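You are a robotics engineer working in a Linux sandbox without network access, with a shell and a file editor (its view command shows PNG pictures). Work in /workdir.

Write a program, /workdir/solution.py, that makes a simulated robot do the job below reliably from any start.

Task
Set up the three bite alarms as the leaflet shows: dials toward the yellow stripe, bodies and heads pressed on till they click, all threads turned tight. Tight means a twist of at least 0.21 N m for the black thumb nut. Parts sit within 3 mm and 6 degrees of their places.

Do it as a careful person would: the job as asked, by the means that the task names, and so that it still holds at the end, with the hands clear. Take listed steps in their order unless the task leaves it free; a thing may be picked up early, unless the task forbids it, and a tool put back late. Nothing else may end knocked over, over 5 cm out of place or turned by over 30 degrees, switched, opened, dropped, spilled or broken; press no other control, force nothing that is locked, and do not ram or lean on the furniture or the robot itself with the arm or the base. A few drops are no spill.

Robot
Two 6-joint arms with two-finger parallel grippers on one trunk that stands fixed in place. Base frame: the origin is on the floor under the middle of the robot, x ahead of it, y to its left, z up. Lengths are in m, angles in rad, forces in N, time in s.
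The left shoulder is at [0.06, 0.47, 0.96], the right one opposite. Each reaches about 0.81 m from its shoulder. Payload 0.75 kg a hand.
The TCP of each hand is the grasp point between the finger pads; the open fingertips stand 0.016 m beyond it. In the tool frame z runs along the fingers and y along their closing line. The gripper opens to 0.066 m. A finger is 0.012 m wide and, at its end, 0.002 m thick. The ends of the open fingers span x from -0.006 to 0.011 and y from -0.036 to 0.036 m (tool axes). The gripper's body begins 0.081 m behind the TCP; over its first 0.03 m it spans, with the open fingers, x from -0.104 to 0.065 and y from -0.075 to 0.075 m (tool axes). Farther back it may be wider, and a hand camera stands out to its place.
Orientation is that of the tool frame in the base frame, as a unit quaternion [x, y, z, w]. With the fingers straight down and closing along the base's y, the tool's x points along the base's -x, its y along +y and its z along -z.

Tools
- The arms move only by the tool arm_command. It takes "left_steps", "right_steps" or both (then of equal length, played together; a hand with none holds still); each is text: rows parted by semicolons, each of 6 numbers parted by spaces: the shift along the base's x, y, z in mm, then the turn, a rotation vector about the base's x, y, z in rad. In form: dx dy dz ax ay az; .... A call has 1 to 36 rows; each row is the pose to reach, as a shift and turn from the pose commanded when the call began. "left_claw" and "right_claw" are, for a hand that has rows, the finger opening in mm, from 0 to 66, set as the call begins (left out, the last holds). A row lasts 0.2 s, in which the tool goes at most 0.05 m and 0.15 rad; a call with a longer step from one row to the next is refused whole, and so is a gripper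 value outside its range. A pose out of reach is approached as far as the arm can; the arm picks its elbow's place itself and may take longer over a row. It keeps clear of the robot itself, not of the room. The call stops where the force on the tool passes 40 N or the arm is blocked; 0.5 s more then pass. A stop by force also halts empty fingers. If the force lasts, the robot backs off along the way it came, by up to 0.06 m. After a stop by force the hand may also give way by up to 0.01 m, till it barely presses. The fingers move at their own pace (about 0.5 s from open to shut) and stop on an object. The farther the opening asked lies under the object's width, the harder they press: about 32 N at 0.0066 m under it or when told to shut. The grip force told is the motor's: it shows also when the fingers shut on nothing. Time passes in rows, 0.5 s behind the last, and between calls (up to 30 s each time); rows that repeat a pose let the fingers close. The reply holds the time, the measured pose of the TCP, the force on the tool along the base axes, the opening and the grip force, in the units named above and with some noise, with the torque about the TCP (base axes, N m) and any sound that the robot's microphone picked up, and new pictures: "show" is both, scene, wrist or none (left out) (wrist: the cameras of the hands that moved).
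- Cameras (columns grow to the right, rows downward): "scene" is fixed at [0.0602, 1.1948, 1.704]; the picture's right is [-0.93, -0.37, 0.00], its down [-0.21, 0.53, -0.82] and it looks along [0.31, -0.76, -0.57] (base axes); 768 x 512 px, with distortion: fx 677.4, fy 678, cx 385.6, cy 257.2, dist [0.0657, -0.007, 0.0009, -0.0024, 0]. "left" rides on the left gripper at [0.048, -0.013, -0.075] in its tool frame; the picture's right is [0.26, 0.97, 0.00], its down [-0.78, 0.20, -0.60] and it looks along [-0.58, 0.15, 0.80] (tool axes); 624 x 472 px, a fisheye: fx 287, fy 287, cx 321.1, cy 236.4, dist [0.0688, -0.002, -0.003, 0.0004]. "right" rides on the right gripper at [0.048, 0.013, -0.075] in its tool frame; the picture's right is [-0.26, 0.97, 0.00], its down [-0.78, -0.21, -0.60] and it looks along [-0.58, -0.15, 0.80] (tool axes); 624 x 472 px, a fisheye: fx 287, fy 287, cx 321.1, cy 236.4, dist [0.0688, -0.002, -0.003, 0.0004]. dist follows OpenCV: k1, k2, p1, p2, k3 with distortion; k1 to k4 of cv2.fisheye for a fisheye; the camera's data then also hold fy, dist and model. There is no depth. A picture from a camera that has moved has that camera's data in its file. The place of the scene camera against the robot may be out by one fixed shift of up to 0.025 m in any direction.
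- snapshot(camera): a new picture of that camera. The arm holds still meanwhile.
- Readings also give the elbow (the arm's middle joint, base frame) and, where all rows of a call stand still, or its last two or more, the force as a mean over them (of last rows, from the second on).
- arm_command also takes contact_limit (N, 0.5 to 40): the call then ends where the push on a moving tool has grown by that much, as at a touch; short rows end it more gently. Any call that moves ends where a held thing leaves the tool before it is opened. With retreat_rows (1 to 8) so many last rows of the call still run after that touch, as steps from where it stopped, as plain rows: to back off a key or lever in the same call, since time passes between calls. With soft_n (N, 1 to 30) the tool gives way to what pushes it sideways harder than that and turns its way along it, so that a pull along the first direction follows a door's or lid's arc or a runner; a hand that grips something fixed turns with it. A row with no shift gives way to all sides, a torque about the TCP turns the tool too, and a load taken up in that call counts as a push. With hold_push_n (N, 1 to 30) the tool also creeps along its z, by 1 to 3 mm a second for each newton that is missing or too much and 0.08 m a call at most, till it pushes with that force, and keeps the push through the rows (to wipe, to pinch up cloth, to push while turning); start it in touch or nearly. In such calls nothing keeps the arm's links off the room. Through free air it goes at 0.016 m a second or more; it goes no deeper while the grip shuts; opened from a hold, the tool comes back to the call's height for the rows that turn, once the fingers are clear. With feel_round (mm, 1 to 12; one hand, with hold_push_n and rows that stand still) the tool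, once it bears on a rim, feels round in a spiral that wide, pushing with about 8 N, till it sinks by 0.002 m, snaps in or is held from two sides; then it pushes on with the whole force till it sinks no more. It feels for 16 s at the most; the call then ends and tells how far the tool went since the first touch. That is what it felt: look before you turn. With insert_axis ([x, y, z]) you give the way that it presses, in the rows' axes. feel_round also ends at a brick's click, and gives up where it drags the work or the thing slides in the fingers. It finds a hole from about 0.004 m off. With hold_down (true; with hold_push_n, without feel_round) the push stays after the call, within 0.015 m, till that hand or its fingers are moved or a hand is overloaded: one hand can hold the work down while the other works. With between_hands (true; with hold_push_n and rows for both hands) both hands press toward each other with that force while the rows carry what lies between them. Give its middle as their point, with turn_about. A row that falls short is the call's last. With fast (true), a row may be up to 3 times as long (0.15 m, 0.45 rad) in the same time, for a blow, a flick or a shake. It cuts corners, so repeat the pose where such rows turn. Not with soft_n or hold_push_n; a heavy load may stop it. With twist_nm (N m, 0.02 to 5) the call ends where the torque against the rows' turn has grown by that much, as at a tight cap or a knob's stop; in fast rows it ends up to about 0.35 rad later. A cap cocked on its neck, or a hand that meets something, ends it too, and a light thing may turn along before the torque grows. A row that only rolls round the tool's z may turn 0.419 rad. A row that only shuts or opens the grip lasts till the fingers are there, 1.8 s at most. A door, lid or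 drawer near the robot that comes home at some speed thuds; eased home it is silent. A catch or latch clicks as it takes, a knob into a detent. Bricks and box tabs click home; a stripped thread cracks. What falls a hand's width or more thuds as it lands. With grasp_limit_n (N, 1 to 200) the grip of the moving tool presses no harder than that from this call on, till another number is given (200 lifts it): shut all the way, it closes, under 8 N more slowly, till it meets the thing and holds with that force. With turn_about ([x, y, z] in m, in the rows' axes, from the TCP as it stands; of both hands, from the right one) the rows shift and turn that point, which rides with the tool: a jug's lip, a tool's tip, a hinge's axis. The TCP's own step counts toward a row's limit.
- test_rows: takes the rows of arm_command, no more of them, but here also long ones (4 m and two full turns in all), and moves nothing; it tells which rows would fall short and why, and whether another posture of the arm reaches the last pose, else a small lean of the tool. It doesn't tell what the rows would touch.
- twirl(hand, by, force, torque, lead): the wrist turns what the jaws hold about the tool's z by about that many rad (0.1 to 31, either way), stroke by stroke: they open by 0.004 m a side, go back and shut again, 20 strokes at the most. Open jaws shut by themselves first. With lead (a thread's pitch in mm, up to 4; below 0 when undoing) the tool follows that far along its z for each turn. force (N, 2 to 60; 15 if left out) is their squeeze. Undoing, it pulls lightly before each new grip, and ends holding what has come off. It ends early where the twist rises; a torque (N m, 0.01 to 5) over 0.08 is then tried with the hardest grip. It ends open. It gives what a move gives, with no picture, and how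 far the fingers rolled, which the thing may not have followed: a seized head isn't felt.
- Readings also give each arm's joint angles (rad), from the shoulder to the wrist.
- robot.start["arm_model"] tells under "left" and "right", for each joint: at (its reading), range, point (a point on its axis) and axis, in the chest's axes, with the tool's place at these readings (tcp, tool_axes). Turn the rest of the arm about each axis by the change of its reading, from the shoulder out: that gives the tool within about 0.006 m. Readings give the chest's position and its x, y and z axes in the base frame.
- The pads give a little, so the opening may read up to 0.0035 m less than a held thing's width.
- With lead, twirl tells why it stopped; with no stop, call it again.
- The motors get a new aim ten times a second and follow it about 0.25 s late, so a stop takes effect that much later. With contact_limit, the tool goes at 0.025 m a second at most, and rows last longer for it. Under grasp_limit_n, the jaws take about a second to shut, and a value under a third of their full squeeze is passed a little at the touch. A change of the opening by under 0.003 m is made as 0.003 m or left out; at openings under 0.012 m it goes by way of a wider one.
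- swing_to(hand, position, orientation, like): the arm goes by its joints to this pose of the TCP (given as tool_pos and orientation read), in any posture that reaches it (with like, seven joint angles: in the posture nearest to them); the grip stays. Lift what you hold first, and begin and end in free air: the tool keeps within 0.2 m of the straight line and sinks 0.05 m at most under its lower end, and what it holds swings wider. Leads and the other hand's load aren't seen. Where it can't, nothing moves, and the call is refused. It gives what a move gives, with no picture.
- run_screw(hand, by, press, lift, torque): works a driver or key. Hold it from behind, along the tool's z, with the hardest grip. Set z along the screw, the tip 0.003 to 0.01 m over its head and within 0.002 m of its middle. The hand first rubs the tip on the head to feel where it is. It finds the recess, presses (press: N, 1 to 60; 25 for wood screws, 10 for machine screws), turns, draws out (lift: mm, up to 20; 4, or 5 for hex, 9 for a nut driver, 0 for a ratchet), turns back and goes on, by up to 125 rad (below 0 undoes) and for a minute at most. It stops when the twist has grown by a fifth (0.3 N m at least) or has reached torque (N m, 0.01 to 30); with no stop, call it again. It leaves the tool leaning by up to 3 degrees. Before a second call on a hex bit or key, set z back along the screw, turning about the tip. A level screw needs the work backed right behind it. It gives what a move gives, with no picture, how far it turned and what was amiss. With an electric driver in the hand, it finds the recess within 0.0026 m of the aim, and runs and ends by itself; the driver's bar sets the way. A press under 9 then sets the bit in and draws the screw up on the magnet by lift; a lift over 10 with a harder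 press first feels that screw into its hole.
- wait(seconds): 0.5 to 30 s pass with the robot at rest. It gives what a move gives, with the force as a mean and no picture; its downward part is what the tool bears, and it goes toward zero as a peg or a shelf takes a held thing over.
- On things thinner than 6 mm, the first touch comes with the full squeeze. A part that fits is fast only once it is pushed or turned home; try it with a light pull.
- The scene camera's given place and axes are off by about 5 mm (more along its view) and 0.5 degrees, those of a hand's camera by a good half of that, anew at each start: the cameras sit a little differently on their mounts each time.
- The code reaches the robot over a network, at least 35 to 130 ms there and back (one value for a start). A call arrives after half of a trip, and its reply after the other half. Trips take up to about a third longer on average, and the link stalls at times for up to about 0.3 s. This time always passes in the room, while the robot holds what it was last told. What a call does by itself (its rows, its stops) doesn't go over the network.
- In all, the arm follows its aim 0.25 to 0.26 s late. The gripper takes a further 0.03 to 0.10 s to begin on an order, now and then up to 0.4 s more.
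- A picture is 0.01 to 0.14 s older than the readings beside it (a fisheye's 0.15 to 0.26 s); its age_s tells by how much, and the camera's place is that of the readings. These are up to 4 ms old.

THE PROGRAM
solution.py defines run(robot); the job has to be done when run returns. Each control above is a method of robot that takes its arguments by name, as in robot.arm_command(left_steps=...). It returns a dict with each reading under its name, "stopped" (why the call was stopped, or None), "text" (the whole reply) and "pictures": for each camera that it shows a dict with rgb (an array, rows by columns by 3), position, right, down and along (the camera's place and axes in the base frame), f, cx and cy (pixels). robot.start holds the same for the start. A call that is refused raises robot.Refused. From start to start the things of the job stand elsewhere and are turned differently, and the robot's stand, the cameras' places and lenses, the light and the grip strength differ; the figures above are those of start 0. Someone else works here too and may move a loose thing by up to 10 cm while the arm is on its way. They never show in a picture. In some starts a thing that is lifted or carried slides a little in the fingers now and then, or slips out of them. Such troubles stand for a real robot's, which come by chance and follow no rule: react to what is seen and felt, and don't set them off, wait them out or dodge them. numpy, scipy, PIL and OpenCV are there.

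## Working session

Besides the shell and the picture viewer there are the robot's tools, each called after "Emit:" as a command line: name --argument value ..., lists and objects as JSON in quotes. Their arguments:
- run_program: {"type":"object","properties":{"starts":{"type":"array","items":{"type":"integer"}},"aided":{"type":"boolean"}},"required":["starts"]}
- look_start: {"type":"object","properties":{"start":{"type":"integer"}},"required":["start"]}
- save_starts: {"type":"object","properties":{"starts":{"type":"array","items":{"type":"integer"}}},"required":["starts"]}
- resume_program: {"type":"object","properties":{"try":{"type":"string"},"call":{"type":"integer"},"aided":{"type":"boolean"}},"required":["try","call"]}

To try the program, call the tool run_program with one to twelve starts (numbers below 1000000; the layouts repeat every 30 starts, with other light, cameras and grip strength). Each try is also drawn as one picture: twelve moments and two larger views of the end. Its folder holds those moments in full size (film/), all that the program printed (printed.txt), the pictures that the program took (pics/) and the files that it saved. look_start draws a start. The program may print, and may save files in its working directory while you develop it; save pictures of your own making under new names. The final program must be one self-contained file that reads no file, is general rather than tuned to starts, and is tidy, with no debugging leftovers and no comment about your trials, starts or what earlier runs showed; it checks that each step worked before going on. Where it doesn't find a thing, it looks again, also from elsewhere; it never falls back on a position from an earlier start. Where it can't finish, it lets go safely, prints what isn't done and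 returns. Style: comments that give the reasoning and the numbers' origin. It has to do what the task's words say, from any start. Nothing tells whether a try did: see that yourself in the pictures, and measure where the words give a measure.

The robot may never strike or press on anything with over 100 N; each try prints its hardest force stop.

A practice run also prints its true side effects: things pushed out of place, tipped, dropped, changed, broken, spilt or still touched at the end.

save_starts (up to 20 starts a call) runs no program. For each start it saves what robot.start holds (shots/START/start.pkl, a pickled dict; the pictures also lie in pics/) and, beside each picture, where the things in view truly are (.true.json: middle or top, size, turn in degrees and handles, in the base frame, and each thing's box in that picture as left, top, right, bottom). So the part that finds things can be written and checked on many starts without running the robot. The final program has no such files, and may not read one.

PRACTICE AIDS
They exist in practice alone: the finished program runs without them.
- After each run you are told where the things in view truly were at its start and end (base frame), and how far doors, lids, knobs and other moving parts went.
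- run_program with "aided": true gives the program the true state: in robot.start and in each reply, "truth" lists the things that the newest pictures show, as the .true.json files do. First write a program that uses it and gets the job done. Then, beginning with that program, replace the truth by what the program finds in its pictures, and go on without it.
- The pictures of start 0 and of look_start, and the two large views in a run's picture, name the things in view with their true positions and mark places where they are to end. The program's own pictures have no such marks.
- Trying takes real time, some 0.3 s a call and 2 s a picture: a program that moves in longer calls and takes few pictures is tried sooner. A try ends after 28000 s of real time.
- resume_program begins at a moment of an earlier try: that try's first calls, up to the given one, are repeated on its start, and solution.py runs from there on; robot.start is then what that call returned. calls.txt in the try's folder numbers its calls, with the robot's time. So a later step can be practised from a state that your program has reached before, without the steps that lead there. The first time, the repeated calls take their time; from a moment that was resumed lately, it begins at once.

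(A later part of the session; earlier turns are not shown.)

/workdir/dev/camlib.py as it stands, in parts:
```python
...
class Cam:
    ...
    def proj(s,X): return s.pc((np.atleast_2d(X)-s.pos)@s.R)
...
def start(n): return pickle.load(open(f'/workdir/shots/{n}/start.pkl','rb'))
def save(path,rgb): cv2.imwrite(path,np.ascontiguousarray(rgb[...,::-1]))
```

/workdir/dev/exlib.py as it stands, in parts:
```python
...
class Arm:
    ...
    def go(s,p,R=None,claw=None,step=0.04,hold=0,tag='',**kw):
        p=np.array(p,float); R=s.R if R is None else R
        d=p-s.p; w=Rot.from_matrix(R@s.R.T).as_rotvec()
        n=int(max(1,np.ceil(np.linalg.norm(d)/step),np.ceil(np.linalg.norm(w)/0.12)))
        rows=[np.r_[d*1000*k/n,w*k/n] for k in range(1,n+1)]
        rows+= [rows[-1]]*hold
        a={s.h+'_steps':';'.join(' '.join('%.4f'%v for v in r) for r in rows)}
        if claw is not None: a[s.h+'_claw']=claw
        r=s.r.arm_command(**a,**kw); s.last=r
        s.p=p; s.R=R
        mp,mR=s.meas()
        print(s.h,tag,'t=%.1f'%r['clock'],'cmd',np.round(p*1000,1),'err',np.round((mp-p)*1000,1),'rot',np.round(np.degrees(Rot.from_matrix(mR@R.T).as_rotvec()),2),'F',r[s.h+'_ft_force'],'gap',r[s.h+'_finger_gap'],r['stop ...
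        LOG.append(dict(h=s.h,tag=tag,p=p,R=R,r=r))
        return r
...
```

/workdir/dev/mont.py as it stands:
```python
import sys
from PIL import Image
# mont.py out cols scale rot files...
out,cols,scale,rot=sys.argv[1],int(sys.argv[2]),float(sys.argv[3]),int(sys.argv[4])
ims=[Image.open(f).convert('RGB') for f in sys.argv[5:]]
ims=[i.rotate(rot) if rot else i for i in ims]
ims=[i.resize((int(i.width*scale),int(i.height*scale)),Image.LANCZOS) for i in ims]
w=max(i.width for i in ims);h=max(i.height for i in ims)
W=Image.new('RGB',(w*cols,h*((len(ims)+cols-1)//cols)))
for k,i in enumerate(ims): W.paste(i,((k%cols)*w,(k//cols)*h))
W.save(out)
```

View /tmp/a.png

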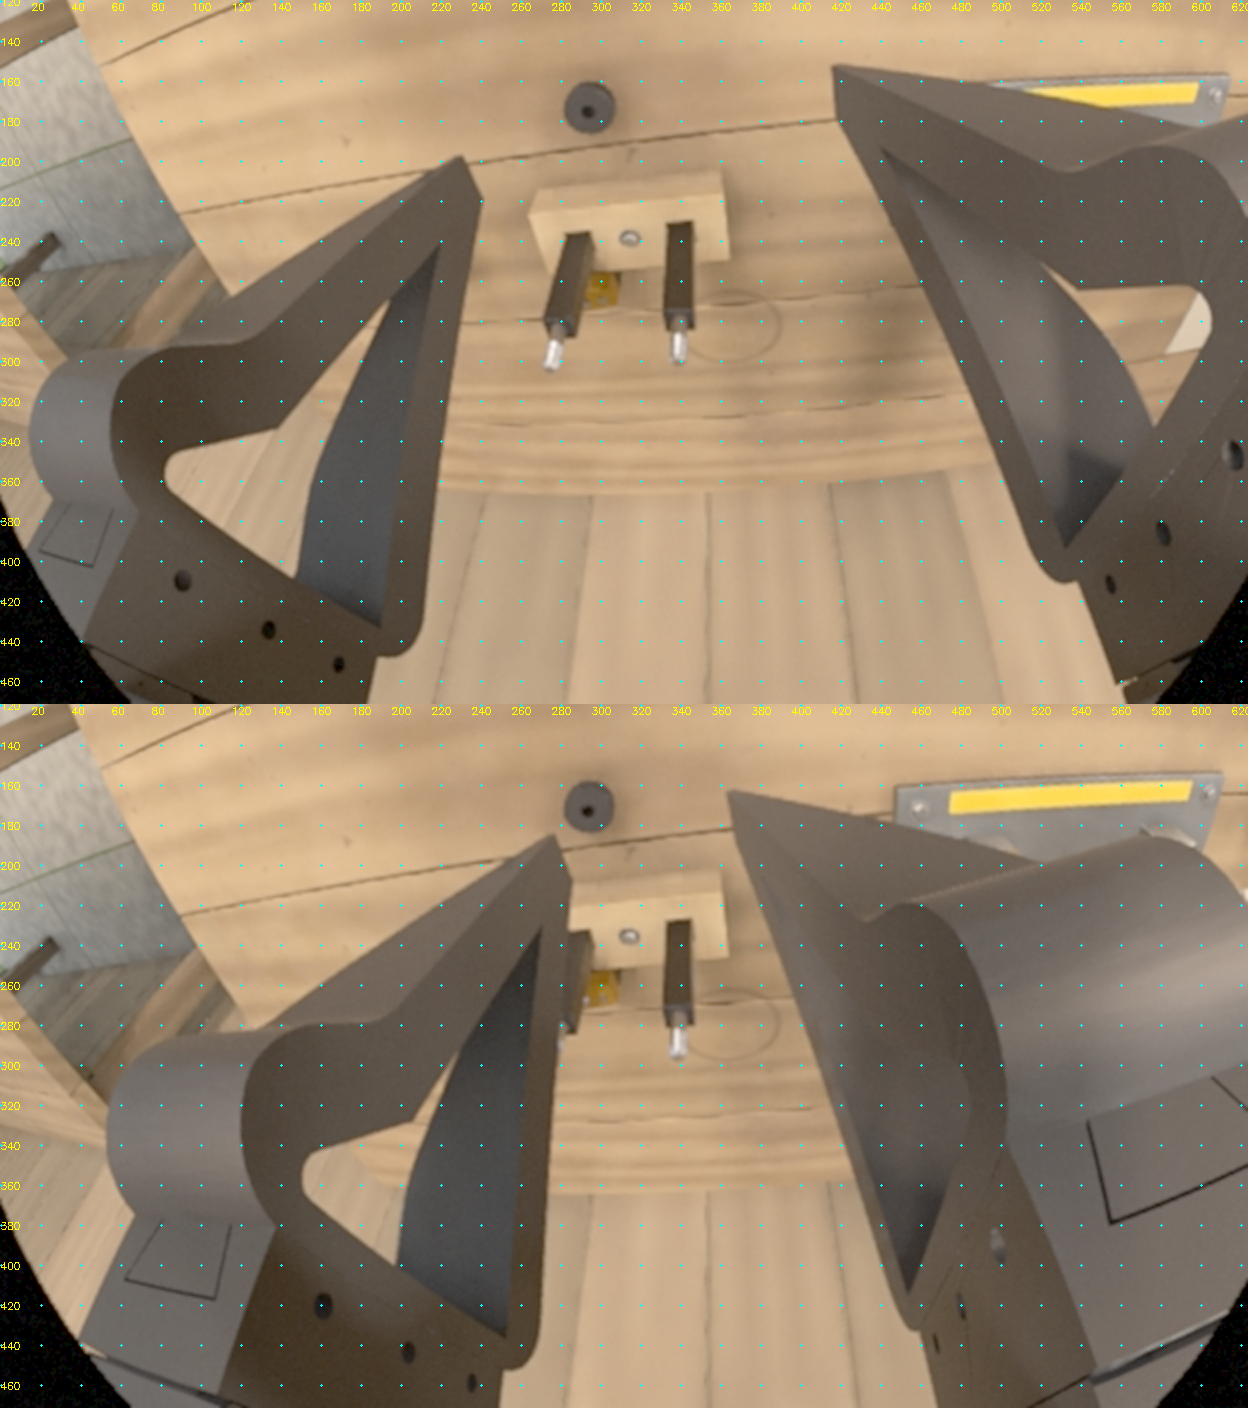

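```bash
cd /workdir; cat > /tmp/t.py <<'EOF'
import sys; sys.path.insert(0,'/workdir/dev')
from camlib import *
from scipy.optimize import least_squares
np.set_printoptions(suppress=True,linewidth=250)
for n in [0,1,2]:
  d=start(n)
  for h in ['left','right']:
    c=Cam(d['pictures'][h]);T=Rot.from_quat(d[h+'_orientation']).as_matrix()
    print(n,h,(T.T@(c.pos-d[h+'_tool_pos'])*1000).round(1),(T.T@c.R).T.round(3).tolist(),c.c,c.k)
d=start(0);h='right';c=Cam(d['pictures'][h]);T=Rot.from_quat(d[h+'_orientation']).as_matrix()
c.pos=T.T@(c.pos-d[h+'_tool_pos'])*1000;c.R=T.T@c.R
obs={'A':{-25:(230,197),25:(417,152),-10:(276,185),10:(363,162)},'B':{-25:(240,219),25:(418,180),-10:(286,209),10:(369,190)},
'C':{-25:(208,440),-10:(266,445),25:(522,403),10:(452,425)},'D':{-25:(125,291),25:(532,205),-10:(185,277),10:(433,227)},
'h1':{-25:(91,409),25:(616,346),-10:(161,420),10:(499,389)},'h2':{-25:(133,434),25:(581,386),-10:(204,444),10:(480,420)},'h3':{-25:(169,451),25:(555,411),-10:(236,459),10:(468,439)},
'Ji':{-25:(68,376),-10:(137,381),10:(503,338)},'Jo':{-25:(25,369),-10:(67,375)},'Ki':{-25:(54,335),-10:(120,330),10:(502,300)},'Ko':{-25:(14,335),-10:(53,335)},'Ti':{-25:(85,294),-10:(150,282),25:(585,192),10:(462,220)},'To':{-25:(40,297),-10:(88,288),10:(580,187)},'Bi':{-25:(42,440),-10:(112,465),10:(548,450)}}
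for k,o in obs.items():
    f=lambda x:np.concatenate([c.proj([x[0],np.sign(g)*(abs(g)+x[1]),x[2]])[0]-uv for g,uv in o.items()])
    r=least_squares(f,[5,5,-20]);print(k,r.x.round(1),np.abs(r.fun).max().round(1))
EOF
python3 /tmp/t.py
```

```text
0 left [ 49.  -13.5 -74. ] [[0.257, 0.967, -0.0], [-0.775, 0.206, -0.597], [-0.577, 0.154, 0.802]] [321.1 236.4] [ 0.0688 -0.002  -0.003   0.0004]
0 right [ 47.7  12.5 -75.7] [[-0.256, 0.967, 0.001], [-0.776, -0.205, -0.596], [-0.576, -0.153, 0.803]] [321.1 236.4] [ 0.0688 -0.002  -0.003   0.0004]
1 left [ 47.8 -11.8 -74.1] [[0.256, 0.967, -0.001], [-0.776, 0.205, -0.597], [-0.577, 0.154, 0.802]] [321.1 236.4] [ 0.0688 -0.002  -0.003   0.0004]
1 right [ 48.6  12.8 -75.9] [[-0.256, 0.967, 0.001], [-0.776, -0.205, -0.597], [-0.577, -0.153, 0.802]] [321.1 236.4] [ 0.0688 -0.002  -0.003   0.0004]
2 left [ 48.6 -12.1 -74.1] [[0.257, 0.966, -0.001], [-0.776, 0.206, -0.596], [-0.576, 0.154, 0.803]] [321.1 236.4] [ 0.0688 -0.002  -0.003   0.0004]
2 right [ 48.6  12.6 -75.9] [[-0.256, 0.967, 0.0], [-0.775, -0.205, -0.597], [-0.577, -0.153, 0.802]] [321.1 236.4] [ 0.0688 -0.002  -0.003   0.0004]
A [ 7.9  7.9 17. ] 8.9
B [-2.6  7.7 16.5] 7.9
C [-28.7  15.8 -56.5] 10.0
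D [ 18.9  14.1 -39.5] 12.5
h1 [ 11.7  15.7 -64. ] 15.3
h2 [ -0.6  15.5 -64.1] 13.8
h3 [-13.3  15.6 -64. ] 12.4
Ji [ 18.1  15.3 -60.6] 8.4
Jo [ 25.4  19.7 -64.3] 0.1
Ki [ 23.9  15.  -57.7] 13.5
Ko [ 30.2  20.2 -60.8] 0.5
Ti [ 24.9  16.2 -46.7] 22.7
To [ 23.7  37.5 -43.3] 8.6
Bi [ 17.   15.8 -73.3] 8.9
```

```bash
cd /workdir; sed -i 's/np.sign(g)\*(abs(g)+x\[1\])/np.sign(g)*({25:33,10:15}[abs(g)]+x[1])/; s/^for n in \[0,1,2\]:/for n in []:/' /tmp/t.py; cat >> /tmp/t.py <<'EOF'
K=[k for k in obs if k in('A','B','C','D','h1','h2','h3','Ji','Bi')]
p0=c.pos.copy();R0=c.R.copy()
def f(x):
    c.pos=p0+x[:3];c.R=Rot.from_rotvec(x[3:6]).as_matrix()@R0
    return np.concatenate([c.proj([x[6+3*i],np.sign(g)*({25:33,10:15}[abs(g)]+x[7+3*i]),x[8+3*i]])[0]-uv for i,k in enumerate(K) for g,uv in obs[k].items()]+[x[:3]/2,x[3:6]/0.004])
r=least_squares(f,np.r_[np.zeros(6),np.tile([5,5,-20],len(K))],loss='soft_l1');print(r.x[:6].round(3));print(dict(zip(K,r.x[6:].reshape(-1,3).round(1).tolist())),np.abs(r.fun).max())
EOF
python3 /tmp/t.py
```

```text
A [ 6.1  2.6 21.2] 4.4
B [-4.9  2.3 20.7] 3.7
C [-32.3  10.8 -55.7] 4.2
D [ 17.4   9.2 -37.6] 4.6
h1 [  9.7  11.  -63.4] 6.8
h2 [ -3.   10.6 -63.5] 6.5
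h3 [-16.2  10.6 -63.5] 5.7
Ji [ 16.9  10.9 -60. ] 4.3
Jo [ 21.   23.2 -62. ] 0.1
Ki [ 22.9  10.5 -56.9] 13.7
Ko [ 26.7  23.7 -57.9] 0.5
Ti [ 23.8  11.4 -45.2] 14.2
To [ 22.6  34.2 -41.9] 6.2
Bi [ 15.8  11.4 -73.2] 4.8
[-0.    -1.711  0.    -0.002  0.    -0.001]
{'A': [9.4, 0.4, 13.4], 'B': [-0.8, 0.2, 13.2], 'C': [-25.7, 8.0, -57.3], 'D': [19.6, 6.6, -40.3], 'h1': [12.7, 8.1, -64.4], 'h2': [1.1, 7.7, -64.6], 'h3': [-10.9, 7.7, -64.5], 'Ji': [19.9, 8.1, -61.5], 'Bi': [19.0, 8.4, -73.4]} 4.684408469613629
```

```bash
cd /workdir; cat > /tmp/t.py <<'EOF'
import sys; sys.path.insert(0,'/workdir/dev')
from camlib import *
rows=[]
for n in range(30):
    d=start(n);o=[]
    for h in['left','right']:
        a=d['pictures'][h]['rgb'].astype(float); r,g,b=a[...,0],a[...,1],a[...,2]
        m=(r>g)&(g>b)&((r-b)/(r+1)>0.25)&(r>70)
        w=np.median(a[m],0); o+= [w[0],w[1]/w[0],w[2]/w[0]]
        fy=a[300:330,120:140].reshape(-1,3).mean(0)
    rows.append(o)
R=np.array(rows);np.set_printoptions(suppress=True,precision=2);print(R.min(0),R.max(0))
A=np.r_[R[:,:3],R[:,3:]]
idx=[A[:,0].argmin(),A[:,0].argmax(),A[:,1].argmin(),A[:,1].argmax(),A[:,2].argmin(),A[:,2].argmax()]
print(idx,A[idx])
idx=[R[:,0].argmin(),R[:,0].argmax(),R[:,2].argmin(),R[:,2].argmax()]
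sh=[cv2.Laplacian(cv2.GaussianBlur(cv2.cvtColor(start(n)['pictures']['left']['rgb'],cv2.COLOR_RGB2GRAY),(0,0),0.8),cv2.CV_32F).std()/R[n,0] for n in range(30)]
idx+=[int(np.argmin(sh)),int(np.argmax(sh))];print(idx)
im=[start(int(n))['pictures']['left']['rgb'][40:330,60:560] for n in idx]
save('/tmp/a.png',np.vstack([np.hstack(im[:3]),np.hstack(im[3:])]))
EOF
python3 /tmp/t.py
```

```text
[140.     0.73   0.47 138.     0.76   0.51] [220.     0.85   0.62 219.     0.85   0.62]
[np.int64(47), np.int64(11), np.int64(29), np.int64(10), np.int64(29), np.int64(40)] [[138.     0.81   0.57]
 [220.     0.77   0.52]
 [169.     0.73   0.47]
 [172.     0.85   0.62]
 [169.     0.73   0.47]
 [146.     0.85   0.62]]
[np.int64(14), np.int64(11), np.int64(29), np.int64(10), 13, 24]
```

View /tmp/a.png

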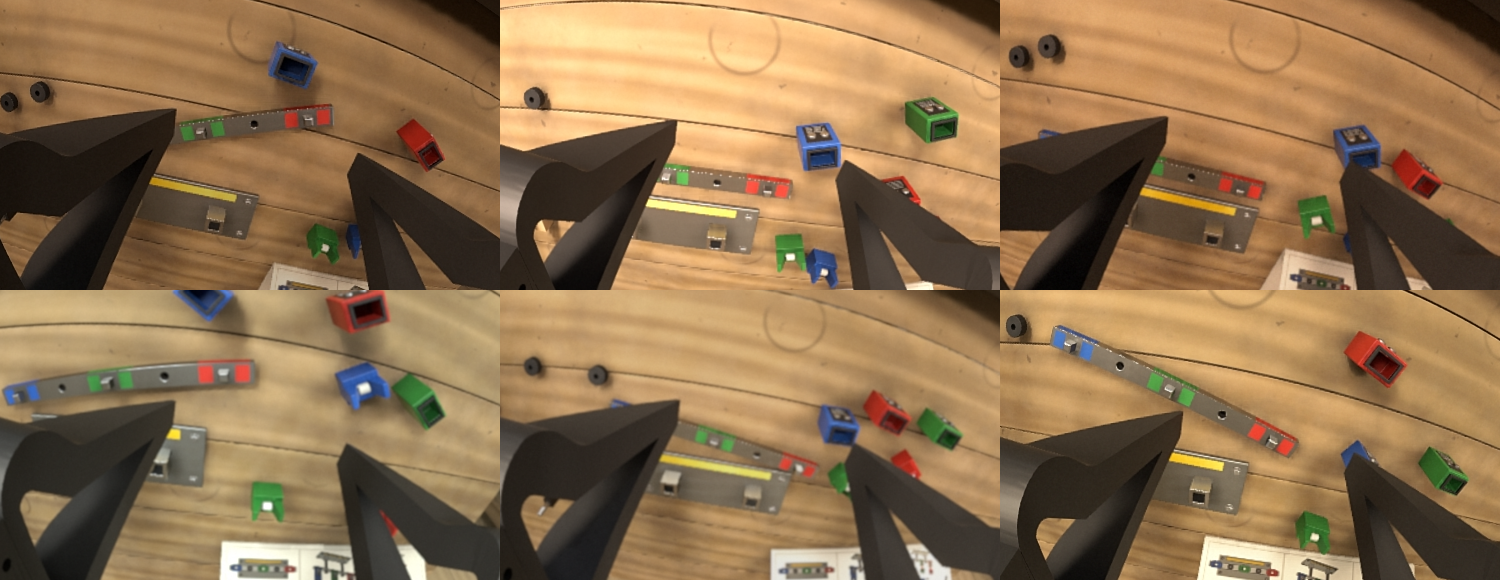

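```bash
cd /workdir/runs/004_start0/pics;  python3 /workdir/dev/mont.py /tmp/a.png 3 1 180 076_left.png 078_left.png 082_left.png 083_left.png 091_left.png 092_left.png 094_left.png 108_right.png 109_right.png
```

```text
(no output)
```

View /tmp/a.png

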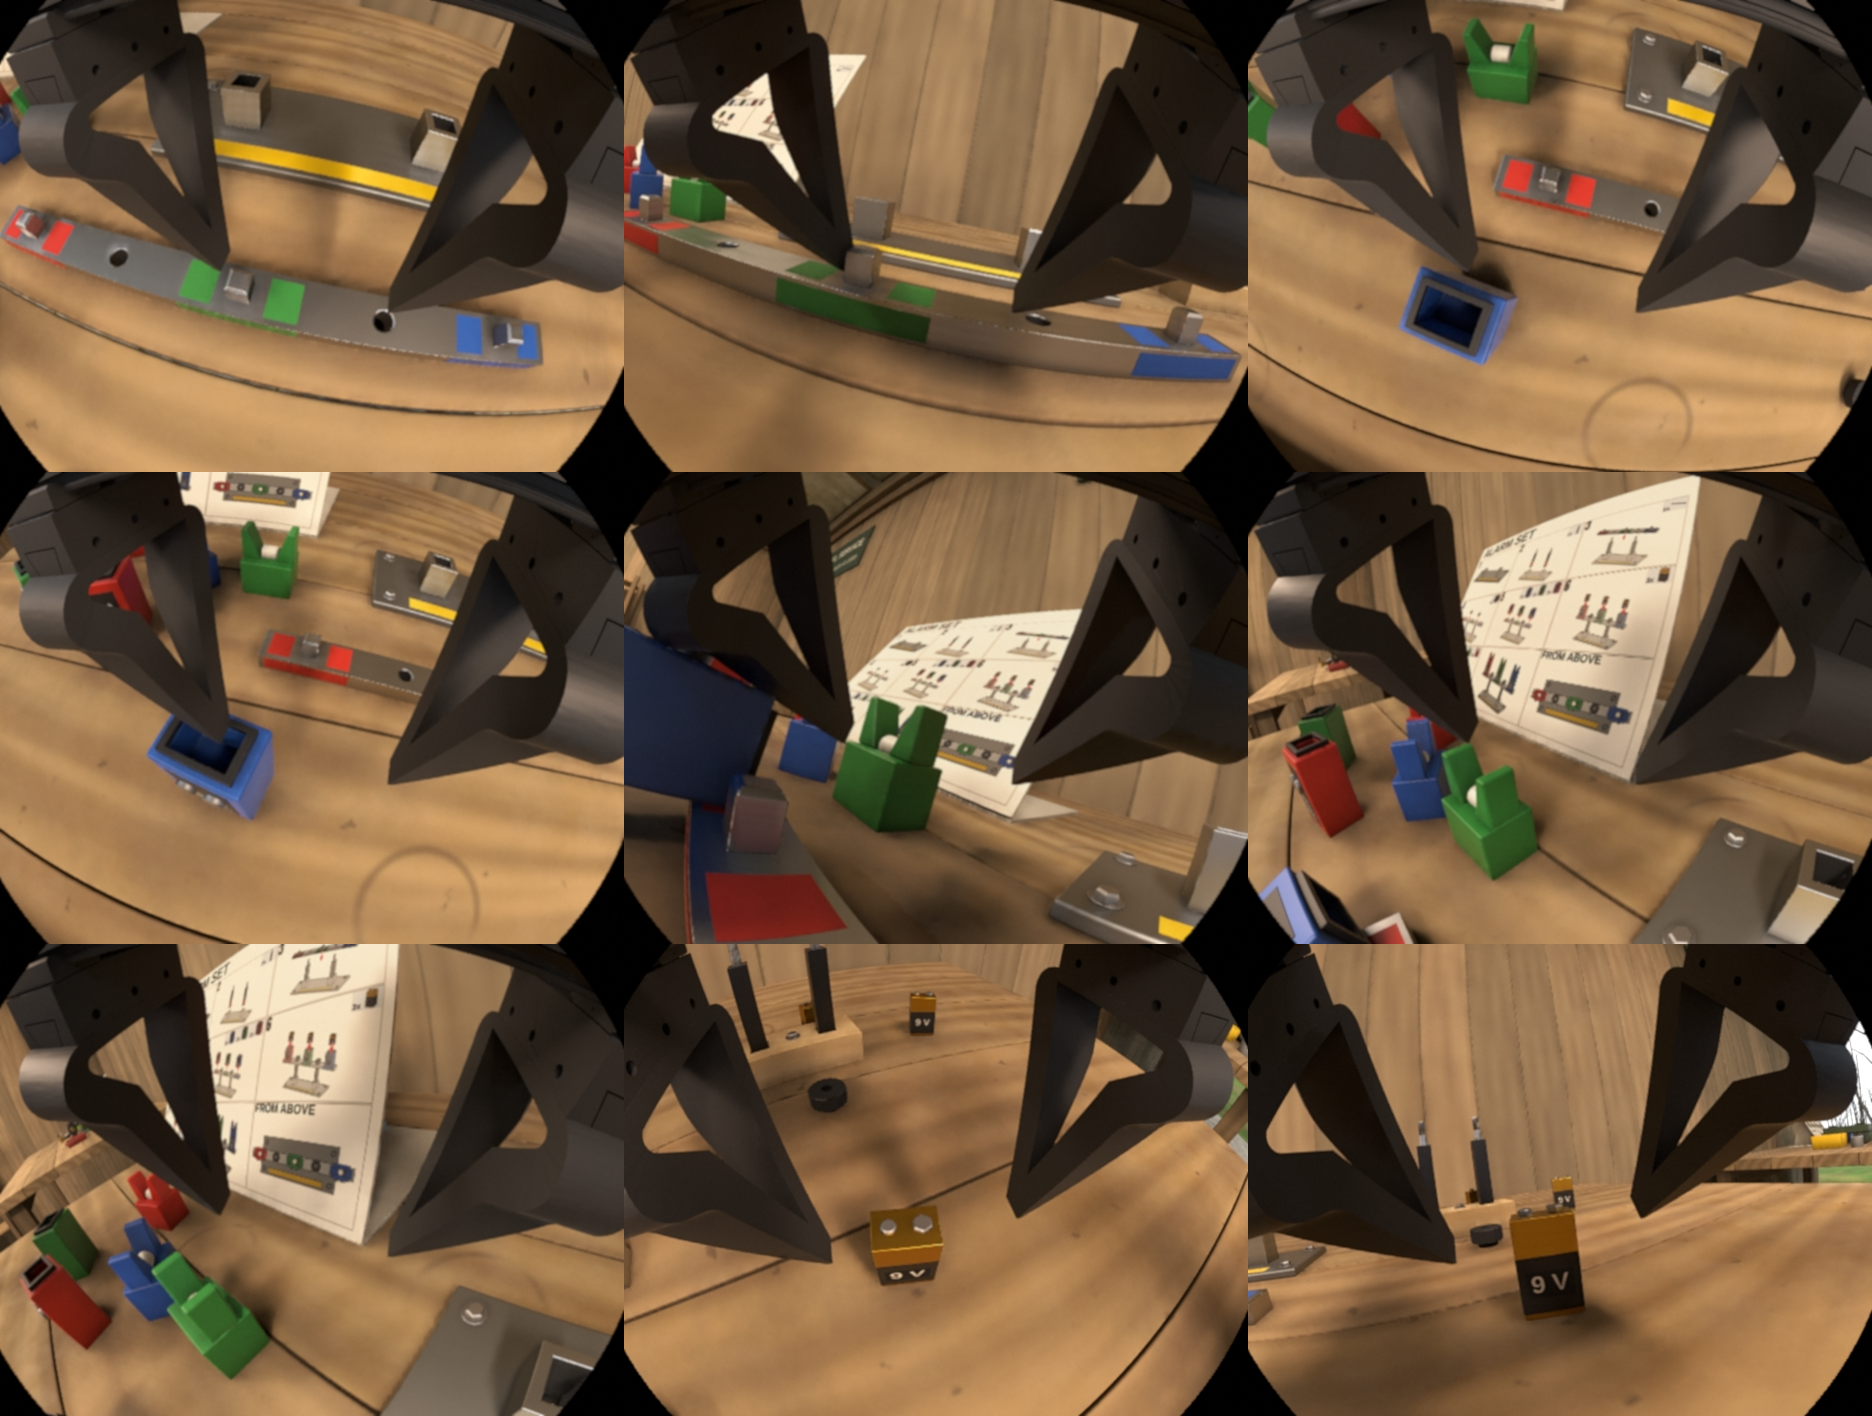

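```bash
mkdir -p /workdir/src && cd /workdir && cat > src/a_base.py <<'EOF'
import itertools

import cv2
import numpy as np
from scipy.spatial import ConvexHull
from scipy.spatial.transform import Rotation

MM = 1e-3
DEG = np.pi / 180
EX, EY, EZ = np.eye(3)


# ---------------------------------------------------------------------------
# Poses
# ---------------------------------------------------------------------------

def turn(vector):
    """Rotation matrix of a rotation vector."""
    return cv2.Rodrigues(np.asarray(vector, float))[0]


def turn_of(matrix):
    """Rotation vector of a rotation matrix."""
    return Rotation.from_matrix(matrix).as_rotvec()


def unit(v):
    return v / (np.linalg.norm(v, axis=-1, keepdims=True) + 1e-12)


def wrap(angle, period=2 * np.pi):
    return (angle + period / 2) % period - period / 2


class Pose:
    """A place p and axes R.  `a @ b` chains poses or carries points."""

    def __init__(self, p=(0, 0, 0), R=np.eye(3)):
        self.p, self.R = np.array(p, float), R

    def __matmul__(self, other):
        if isinstance(other, Pose):
            return Pose(self.p + self.R @ other.p, self.R @ other.R)
        return np.asarray(other) @ self.R.T + self.p

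    def __sub__(self, other):
        """Shift and turn (6 numbers) that lead from `other` to this pose."""
        return np.r_[self.p - other.p, turn_of(self.R @ other.R.T)]

    def __add__(self, step):
        """This pose after a shift (3 numbers) or a shift and turn (6)."""
        step = np.asarray(step, float)
        R = turn(step[3:]) @ self.R if len(step) == 6 else self.R
        return Pose(self.p + step[:3], R)

    @property
    def inv(self):
        return Pose(-self.p @ self.R, self.R.T)

    @property
    def yaw(self):
        return np.arctan2(self.R[1, 0] - self.R[0, 1], self.R[0, 0] + self.R[1, 1])

    @property
    def lean(self):
        return np.arccos(np.clip(self.R[2, 2], -1, 1))


def upright(x, y, z, yaw=0.0):
    return Pose((x, y, z), turn(yaw * EZ))


def spread(shift_mm, turn_deg):
    """Covariance of a pose from its standard deviations."""
    return np.diag(np.r_[np.broadcast_to(shift_mm, 3) * MM,
                         np.broadcast_to(turn_deg, 3) * DEG] ** 2)


EOF
cat > src/b_shape.py <<'EOF'
# ---------------------------------------------------------------------------
# Shapes: the edges that a camera can see and the solids that hide them
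# ---------------------------------------------------------------------------

PAINTS = ('any', 'metal', 'black', 'red', 'green', 'blue', 'yellow', 'orange')


def cuboid(x, y, z):
    return np.array(list(itertools.product(x, y, z)), float)


def both(half):
    return -half, half


def disc(radius, heights, centre=(0, 0), sides=24):
    a = np.arange(sides) * 2 * np.pi / sides
    return np.array([(centre[0] + radius * np.cos(t), centre[1] + radius * np.sin(t), z)
                     for z in heights for t in a])


class Shape:
    """A rigid thing, built in mm about the middle of its foot.

    Each edge is kept as sample points with the two faces that meet there:
    their normals, their paints, and a direction that leads into the first.
    """

    def __init__(self, spacing=2.0):
        self.spacing = spacing
        self.samples, self.solids, self.corners = [], [], []

    def edge(self, a, b, normals, into, paints, outline_only=False, weight=1.0):
        a, b = np.array(a, float), np.array(b, float)
        length = np.linalg.norm(b - a)
        count = max(1, round(length / self.spacing))
        for s in (np.arange(count) + 0.5) / count:
            self.samples.append(np.r_[
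                (a + s * (b - a)) * MM, (b - a) / count * MM, normals[0], normals[1], into,
                PAINTS.index(paints[0]), PAINTS.index(paints[1]), outline_only, weight])

    def solid(self, corners, paint=None, keep=lambda middle: True, weight=1.0, swell=-0.3):
        """A convex solid; with a paint, also those of its edges that `keep` accepts."""
        hull = ConvexHull(corners)
        planes = np.unique(hull.equations.round(5), axis=0)
        self.solids.append(np.c_[planes[:, :3], (planes[:, 3] - swell) * MM])
        self.corners.append(corners[hull.vertices] * MM)
        if paint is None:
            return
        for i, facet in enumerate(hull.simplices):
            for k, j in enumerate(hull.neighbors[i]):
                n1, n2 = hull.equations[i, :3], hull.equations[j, :3]
                a, b = corners[np.delete(facet, k)]
                if j > i and n1 @ n2 < 0.9999 and keep((a + b) / 2):
                    into = unit(n1 * (n1 @ n2) - n2)
                    # A bend under 25 degrees is part of a round face.
                    self.edge(a, b, (n1, n2), into, (paint, paint), n1 @ n2 > 0.9, weight)

    def patch(self, corners, normal, paint, ground, sides=None, weight=1.0):
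        """The border of a flat patch of one paint on a face of another."""
        corners = np.array(corners, float)
        for i in sides or range(len(corners)):
            a, b = corners[i], corners[(i + 1) % len(corners)]
            into = unit(np.cross(normal, b - a))
            into *= np.sign(into @ (corners.mean(0) - a))
            self.edge(a, b, (normal, normal), into, (paint, ground), weight=weight)

    def done(self):
        table = np.array(self.samples).reshape(-1, 19)
        self.points, self.along, self.first, self.second, self.into = np.split(table[:, :15], 5, 1)
        self.paints = table[:, 15:17].astype(int)
        self.outline_only, self.weight = table[:, 17] > 0, table[:, 18]
        return self

    def hides(self, eye, points):
        """Which of the points lie behind a solid (all in the shape's frame)."""
        hidden = np.zeros(len(points), bool)
        for planes in self.solids:
            start = planes[:, :3] @ eye + planes[:, 3]
            slope = (points - eye) @ planes[:, :3].T + 1e-12
            cross = -start / slope
            enter = np.where(slope < 0, cross, 0).max(1)
            leave = np.where(slope > 0, cross, 1).min(1)
            hidden |= enter < leave
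        return hidden


def level(x, y, z):
    """Corners of a level rectangle, in order."""
    return [(x[0], y[0], z), (x[1], y[0], z), (x[1], y[1], z), (x[0], y[1], z)]


def facing(x, y, z):
    """Corners of an upright rectangle across y, in order: foot, side, top, side."""
    return [(x, y[0], z[0]), (x, y[1], z[0]), (x, y[1], z[1]), (x, y[0], z[1])]


EOF
cat > src/d_vision.py <<'EOF'
# ---------------------------------------------------------------------------
# Seeing: fit the edges of known shapes to a picture
# ---------------------------------------------------------------------------

WOOD = np.array([180., 142., 97.])   # pictures are balanced so that the table reads this


def ramp(value, low, high):
    return np.clip((value - low) / (high - low), 0, 1)


def likeness(rgb):
    """How much each balanced colour looks like each of PAINTS (0 to 1, last axis)."""
    r, g, b = np.moveaxis(rgb + 4, -1, 0)
    top = np.maximum(np.maximum(r, g), b)
    grey = np.minimum(np.minimum(r, g), b) / top
    red = ramp(g / r, 0.62, 0.45) * ramp(b / g, 0.5, 0.7)
    green = ramp(g / r, 1.0, 1.25) * ramp(g / b, 1.1, 1.4)
    blue = ramp(b / r, 1.1, 1.4) * ramp(b / g, 1.0, 1.15)
    yellow = ramp(b / g, 0.58, 0.42) * ramp(g / r, 0.68, 0.78) * ramp(g / r, 1.2, 1.05)
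    orange = ramp(b / g, 0.56, 0.40) * ramp(g / r, 0.42, 0.52) * ramp(g / r, 0.95, 0.85)
    black = ramp(top, 105, 65) * ramp(grey, 0.42, 0.6)
    metal = 1 - np.max([red, green, blue, yellow], 0)
    return np.stack([np.ones_like(r), metal, black, red, green, blue, yellow, orange], -1)


class Picture:
    """A hand camera's picture and its fisheye lens (cv2.fisheye's model)."""

    def __init__(self, data, balance):
        self.rgb = cv2.GaussianBlur(data['rgb'].astype(np.float32), (0, 0), 0.6) * balance
        self.focal = np.array([data['f'], data['fy']])
        self.centre = np.array([data['cx'], data['cy']])
        self.bend = np.r_[np.array(data['dist'])[::-1], 1.0]

    def project(self, points):
        across = np.hypot(points[:, 0], points[:, 1]) + 1e-12
        angle = np.arctan2(across, points[:, 2])
        scale = angle * np.polyval(self.bend, angle ** 2) / across
        return points[:, :2] * scale[:, None] * self.focal + self.centre

    def rays(self, pixels):
        flat = (pixels - self.centre) / self.focal
        angle = radius = np.linalg.norm(flat, axis=1)
        for _ in range(8):
            angle = radius / np.polyval(self.bend, angle ** 2)
        return np.c_[unit(flat) * np.sin(angle)[:, None], np.cos(angle)]

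    def shows(self, pixels, margin=4):
        """Inside the frame and inside the lens's circle (1.13 focal lengths wide)."""
        size = np.array(self.rgb.shape[1::-1])
        return (((pixels > margin) & (pixels < size - 1 - margin)).all(-1)
                & (np.linalg.norm((pixels - self.centre) / self.focal, axis=-1) < 1.12))

    def at(self, pixels):
        grid = pixels.astype(np.float32)
        return cv2.remap(self.rgb, grid[..., 0], grid[..., 1], cv2.INTER_LINEAR,
                         borderMode=cv2.BORDER_REPLICATE)


class Item:
    """A shape expected in a picture.

    Its pose is in the room's frame, or in the camera's if it rides with the
    hand.  With a covariance the pose is fitted, else it is taken as it is.
    After the fit, `seen` tells how many edge samples should show and `match`
    which part of them does.
    """

    def __init__(self, shape, pose, cov=None, rides=False, measured=True):
        self.shape, self.pose, self.cov = shape, pose, cov
        self.rides, self.measured = rides, measured
        self.seen = self.match = 0.0

    def in_camera(self, eye):
        return self.pose if self.rides else eye.inv @ self.pose


class Edges:
    """The samples of one item that should show, and the picture's edges near them."""

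    def __init__(self, picture, item, eye, items, reach):
        shape, pose = item.shape, item.in_camera(eye)
        view = unit(pose.inv.p - shape.points)
        first, second = (view * shape.first).sum(1), (view * shape.second).sum(1)
        keep = (np.maximum(first, second) > 0.08) & ~shape.outline_only
        keep |= shape.outline_only & (first * second < 0)
        keep &= picture.shows(picture.project(pose @ shape.points))
        for other in items:
            into_other = other.in_camera(eye).inv
            keep[keep] = ~other.shape.hides(into_other.p, (into_other @ pose) @ shape.points[keep])
        self.count = keep.sum()
        if not self.count:
            return
        first, second = first[keep], second[keep]
        self.points = pose @ shape.points[keep]
        self.pixels = picture.project(self.points)
        self.slope = np.stack([picture.project(self.points + 1e-5 * e) - self.pixels
                               for e in np.eye(3)], -1) / 1e-5
        along = np.einsum('nij,nj->ni', self.slope, shape.along[keep] @ pose.R.T)
        # Samples closer than 3 px in the picture tell the same thing twice.
        self.weight = shape.weight[keep] * np.minimum(1, np.linalg.norm(along, axis=1) / 3)
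        along = unit(along)
        self.normal = along[:, ::-1] * [1, -1]
        into = np.einsum('nij,nj->ni', self.slope, shape.into[keep] @ pose.R.T)
        self.normal *= np.where((self.normal * into).sum(1) > 0, -1, 1)[:, None]
        # The normal now leads from the first face to the second, or to what lies beyond.
        paints = shape.paints[keep]
        inner = np.where(first > 0, paints[:, 0], paints[:, 1])
        outline = np.minimum(first, second) <= 0
        self.search(picture, along, inner, paints[:, 1], outline, reach)

    def search(self, picture, along, inner, outer, outline, reach):
        """Score every half pixel across each sample as the place of its edge."""
        steps = np.arange(-reach - 2, reach + 2.1, 0.5)
        line = self.pixels[:, None] + steps[:, None] * self.normal[:, None]
        colours = np.mean([picture.at(line + side * along[:, None]) for side in (-1.2, 0, 1.2)], 0)
        change = np.linalg.norm(colours[:, 2:] - colours[:, :-2], axis=-1)
        like = likeness(colours)
        rows = np.arange(self.count)
        before, after = like[rows, :-8, inner], like[rows, 8:, outer]
        fits = before * np.where(outline[:, None], 1 - 0.7 * like[rows, 8:, inner] * (inner > 1)[:, None],
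                                 after)
        left, mid, right = change[:, 2:-4], change[:, 3:-3], change[:, 4:-2]
        contrast = mid / (colours[:, 4:-4].mean(-1) + 30)
        # Wood grain and sensor noise stay under a contrast of about 0.05 a pixel.
        self.score = contrast ** 2 / (contrast ** 2 + 0.07 ** 2) * (0.05 + 0.95 * fits)
        self.peak = self.score * ((mid >= left) & (mid > right))
        self.steps = steps[4:-4]
        self.offsets = self.steps + 0.5 * np.clip(
            (left - right) / (2 * np.minimum(left - 2 * mid + right, -1e-6)), -1, 1)

    def best_shift(self, reach):
        """The shift of the whole item in the picture that most edges agree with."""
        span = np.arange(-reach, reach + 0.1)
        shifts = np.stack(np.meshgrid(span, span), -1).reshape(-1, 2)
        shifts = shifts[np.linalg.norm(shifts, axis=1) <= reach]
        broad = cv2.GaussianBlur(cv2.dilate(self.peak.astype(np.float32), np.ones((1, 3))), (9, 1), 2)
        cells = np.rint((self.normal @ shifts.T - self.steps[0]) * 2).astype(int)
        votes = self.weight @ np.take_along_axis(broad, cells, 1)
        return shifts[np.argmax(votes * (1 - 0.2 * (shifts ** 2).sum(1) / reach ** 2))]

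    def nearest(self, expected, width):
        """Offset and trust of the likeliest edge about `width` px from the expected offset."""
        worth = self.peak * np.exp(-0.5 * ((self.offsets - expected[:, None]) / width) ** 2)
        pick = np.arange(self.count), worth.argmax(1)
        return self.offsets[pick], worth[pick]

    def jacobian(self, frame, origin):
        """Offsets' change with a shift and turn about `origin`, given in `frame`'s axes."""
        pull = np.einsum('ni,nij->nj', self.normal, self.slope)
        return np.c_[pull @ frame, np.cross(self.points - origin, pull) @ frame]


def fit(picture, items, eye=Pose(), eye_cov=None, reach=12):
    """Fit the items' poses, and the camera's if it has a covariance, to the picture.

    The first pass looks `reach` px around, the later ones ever more narrowly.
    Returns the camera's pose and covariance; the items are changed in place.
    """
    camera = Item(None, eye, eye_cov)
    free = [item for item in [camera] + items if item.cov is not None]
    slots = {item: slice(6 * i, 6 * i + 6) for i, item in enumerate(free)}
    priors = [item.pose for item in free]
    prior = np.zeros((6 * len(free),) * 2)
    for item in free:
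        prior[slots[item], slots[item]] = np.linalg.inv(item.cov)
    for span, widths in ((reach, (3, 3, 2.5, 2)), (5, (2.5, 2, 1.5)), (4, (1.5, 1.2, 1, 1))):
        found = []
        for item in items:
            edges = Edges(picture, item, camera.pose, items, span) if item.measured else None
            item.seen = item.match = 0.0
            if edges and edges.count:
                J = np.zeros((edges.count, len(prior)))
                frame = np.eye(3) if item.rides else camera.pose.R.T
                if item in slots:
                    J[:, slots[item]] = edges.jacobian(frame, item.in_camera(camera.pose).p)
                if camera in slots and not item.rides:
                    J[:, slots[camera]] = -edges.jacobian(frame, 0)
                shift = edges.best_shift(span) if span > 5 else np.zeros(2)
                found.append([item, edges, J, edges.normal @ shift])
        drift = np.ravel([item.pose - pose for item, pose in zip(free, priors)])
        for width in widths:
            information, pull = prior.copy(), -prior @ drift
            for item, edges, J, expected in found:
                offsets, worth = edges.nearest(expected, width)
                # One sample counts as good to 1 px: errors along an edge go together.
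                weight = worth * edges.weight
                information += J.T @ (J * weight[:, None])
                pull += J.T @ (weight * offsets)
                item.seen = edges.weight.sum()
                item.match = weight.sum() / item.seen
            step = np.linalg.solve(information, pull)
            for entry in found:
                entry[3] = entry[2] @ step
        for item in free:
            item.pose = item.pose + step[slots[item]]
    cov = np.linalg.inv(information)
    for item in free:
        item.cov = cov[slots[item], slots[item]]
    return camera.pose, camera.cov


EOF
cat > dev/viz.py <<'EOF'
import pickle, json, os
from scipy.optimize import least_squares
np.set_printoptions(suppress=True,linewidth=200,precision=2)
def start(n): return pickle.load(open(f'/workdir/shots/{n}/start.pkl','rb'))
def save(path,rgb): cv2.imwrite(path,np.ascontiguousarray(np.clip(rgb,0,255).astype(np.uint8)[...,::-1]))
def campose(p):
    U,_,V=np.linalg.svd(np.array([p['right'],p['down'],p['along']],float).T); return Pose(p['position'],U@V)
def toolpose(r,h): return Pose(r[h+'_tool_pos'],Rotation.from_quat(r[h+'_orientation']).as_matrix())
def wb(p):
    a=p['rgb'].astype(float); r,g,b=a[...,0],a[...,1],a[...,2]
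    m=(r>g)&(g>b)&((r-b)/(r+1)>0.25)&(r>70)
    return (WOOD/np.median(a[m],0)).astype(np.float32)
def mm(v): return np.r_[v[:3]*1000,np.degrees(v[3:])].round(2)
def draw(pic,items,eye,s=2,crop=None,size=None,gamma=0.8):
    E=[(it,Edges(pic,it,eye,items,4)) for it in items if it.measured]
    if crop=='auto' or isinstance(crop,int):
        px=np.vstack([e.pixels for k,(it,e) in enumerate(E) if e.count and (crop=='auto' or k==crop)]+[np.zeros((0,2))])
        if len(px)==0: px=np.array([[0,0],[600,470.]])
        c=(px.min(0)+px.max(0))/2; hw=max(np.ptp(px,axis=0).max()/2+14,30); x0,y0=c-hw; W=H=size or 400; s=W/(2*hw)
    elif crop: x0,y0,x1,y1=crop; W,H=int((x1-x0)*s),int((y1-y0)*s)
    else: x0=y0=0; W,H=int(624*s),int(472*s)
    a=cv2.warpAffine(255*np.clip(pic.rgb/255,0,1)**gamma,np.array([[s,0,-x0*s],[0,s,-y0*s]],float),(W,H),flags=cv2.INTER_CUBIC)
    a=np.clip(a,0,255).astype(np.uint8)
    for it,e in E:
        if not e.count: continue
        o,w=e.nearest(np.zeros(e.count),1.0)
        for p,ww in zip(e.pixels,w):
            cv2.circle(a,tuple(((p-[x0,y0])*s*16).astype(int).tolist()),16,(0,255,255) if ww>0.35 else (255,0,255),-1,cv2.LINE_AA,4)
    return np.ascontiguousarray(a[::-1,::-1])
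def label(a,t):
    cv2.putText(a,t,(3,13),0,0.42,(0,0,0),3);cv2.putText(a,t,(3,13),0,0.42,(255,255,255),1);return a
def sheet(ims,cols,path='/tmp/a.png'):
    ims=list(ims)
    while len(ims)%cols: ims.append(np.zeros_like(ims[0]))
    save(path,np.vstack([np.hstack(ims[i:i+cols]) for i in range(0,len(ims),cols)]))
def bundle(views,make,x0,sig,iters=6,width=1.5):
    """views: dict(pic, pose (thing in camera), others(items riding), cov); make(x,view)->Shape. Fits dims and poses."""
    x=np.array(x0,float);sig=np.broadcast_to(sig,len(x))
    for it in range(iters):
        H=np.diag(1/sig**2.);g=-(x-x0)/sig**2
        cache={}
        for v in views:
            key=v.get('key')
            if key not in cache: cache[key]=[make(x,v)]+[make(x+1e-3*e,v) for e in np.eye(len(x))]
            S=cache[key]
            item=Item(S[0],v['pose'],v['cov'].copy(),True); items=[item]+v.get('others',[])
            fit(v['pic'],items,reach=v.get('reach',12) if it==0 else 5); v['pose']=item.pose; v['item']=item; v['items']=items
            e=Edges(v['pic'],item,Pose(),items,4)
            if not e.count or item.match<v.get('min',0.25): continue
            loc=item.pose.inv@e.points
            from scipy.spatial import cKDTree
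            idx=cKDTree(S[0].points).query(loc)[1]
            pull=np.einsum('ni,nij->nj',e.normal,e.slope)@item.pose.R
            Jx=np.array([((s.points[cKDTree(s.points).query(loc)[1]]-S[0].points[idx])*pull).sum(1)/1e-3 for s in S[1:]]).T
            Jx[np.abs(Jx)>40]=0
            Jp=e.jacobian(np.eye(3),item.pose.p); o,w=e.nearest(np.zeros(e.count),width); w=w*e.weight
            A=Jp.T@(Jp*w[:,None])+np.linalg.inv(v['cov']);B=Jp.T@(Jx*w[:,None])
            H+=Jx.T@(Jx*w[:,None])-B.T@np.linalg.solve(A,B); g+=Jx.T@(w*o)-B.T@np.linalg.solve(A,Jp.T@(w*o))
        x=x+np.linalg.solve(H,g)
    return x,np.sqrt(np.diag(np.linalg.inv(H)))
EOF
cat > dev/ld.py <<'EOF'
import glob as _g
for _f in sorted(_g.glob('/workdir/src/[a-y]_*.py')): exec(compile(open(_f).read(),_f,'exec'))
exec(compile(open('/workdir/dev/viz.py').read(),'viz','exec'))
EOF
cat > /tmp/t.py <<'EOF'
exec(open('/workdir/dev/ld.py').read())
L=pickle.load(open('/workdir/runs/004_start0/log.pkl','rb'))
def make(x,v):
    g=v['gap']*500; ax,bx,az,ay,cx,cy,ox,oy,dx,dy=x
    S=Shape(2.)
    for s in(-1,1):
        m=lambda p:np.array([p[0],s*(g+p[1]),p[2]])
        A,B,C,O,D=m((ax,ay,az)),m((bx,ay,az)),m((cx,cy,-55)),m((ox,oy,-42)),m((dx,dy,-40))
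        c=(A+B+C+O)/4
        for a,b in((A,B),(B,C),(A,A+(O-A)*0.7)):
            n=unit(np.array([48,0,-75.])-a)
            S.edge(a,b,(n,-n),unit(c-(a+b)/2) if a is B or b is B else unit(D-O+(C-O)*.2),('black','black'))
    return S.done()
views=[]
for l in L:
    if l['tag']=='claw' or l is L[0] or l is L[-12]:
        h=l['h'];p=l['r']['pictures'][h]
        if l['r'][h+'_finger_gap']<0.025: continue
        views.append(dict(pic=Picture(p,wb(p)),pose=campose(p).inv@toolpose(l['r'],h),cov=spread(3,0.3),gap=l['r'][h+'_finger_gap'],key=(h,l['r'][h+'_finger_gap']),h=h,reach=16))
x,s=bundle(views,make,[9.4,-0.8,13.3,0.3,-25.5,8,24,31,19.6,6.6],3,iters=8)
print(x,s)
for v in views: print(v['h'],v['gap'],mm(v['pose'].inv-Pose())[:3],round(v['item'].match,2))
sheet([draw(v['pic'],v['items'],Pose(),1) for v in views[::2]][:4],2)
EOF
time python3 /tmp/t.py
```

```text
[ 10.08  -0.18  15.19   0.23 -24.39   7.3   21.86  27.06  19.6    6.6 ] [0.95 1.04 1.56 0.37 1.3  0.46 0.98 1.61 3.   3.  ]
left 0.066 [ 51.42  -7.19 -71.05] 0.5
right 0.066 [ 49.79  11.46 -74.48] 0.72
right 0.05 [ 49.85  11.7  -74.83] 0.69
right 0.04 [ 49.91  11.85 -75.19] 0.63
right 0.03 [ 50.15  12.09 -75.82] 0.56
left 0.066 [ 51.53  -7.71 -70.94] 0.46
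left 0.05 [ 51.63  -8.6  -71.57] 0.44
left 0.04 [ 51.67  -9.05 -72.25] 0.43
left 0.03 [ 51.96  -9.67 -73.04] 0.43
real	0m4.526s
user	0m3.759s
sys	0m0.434s
```

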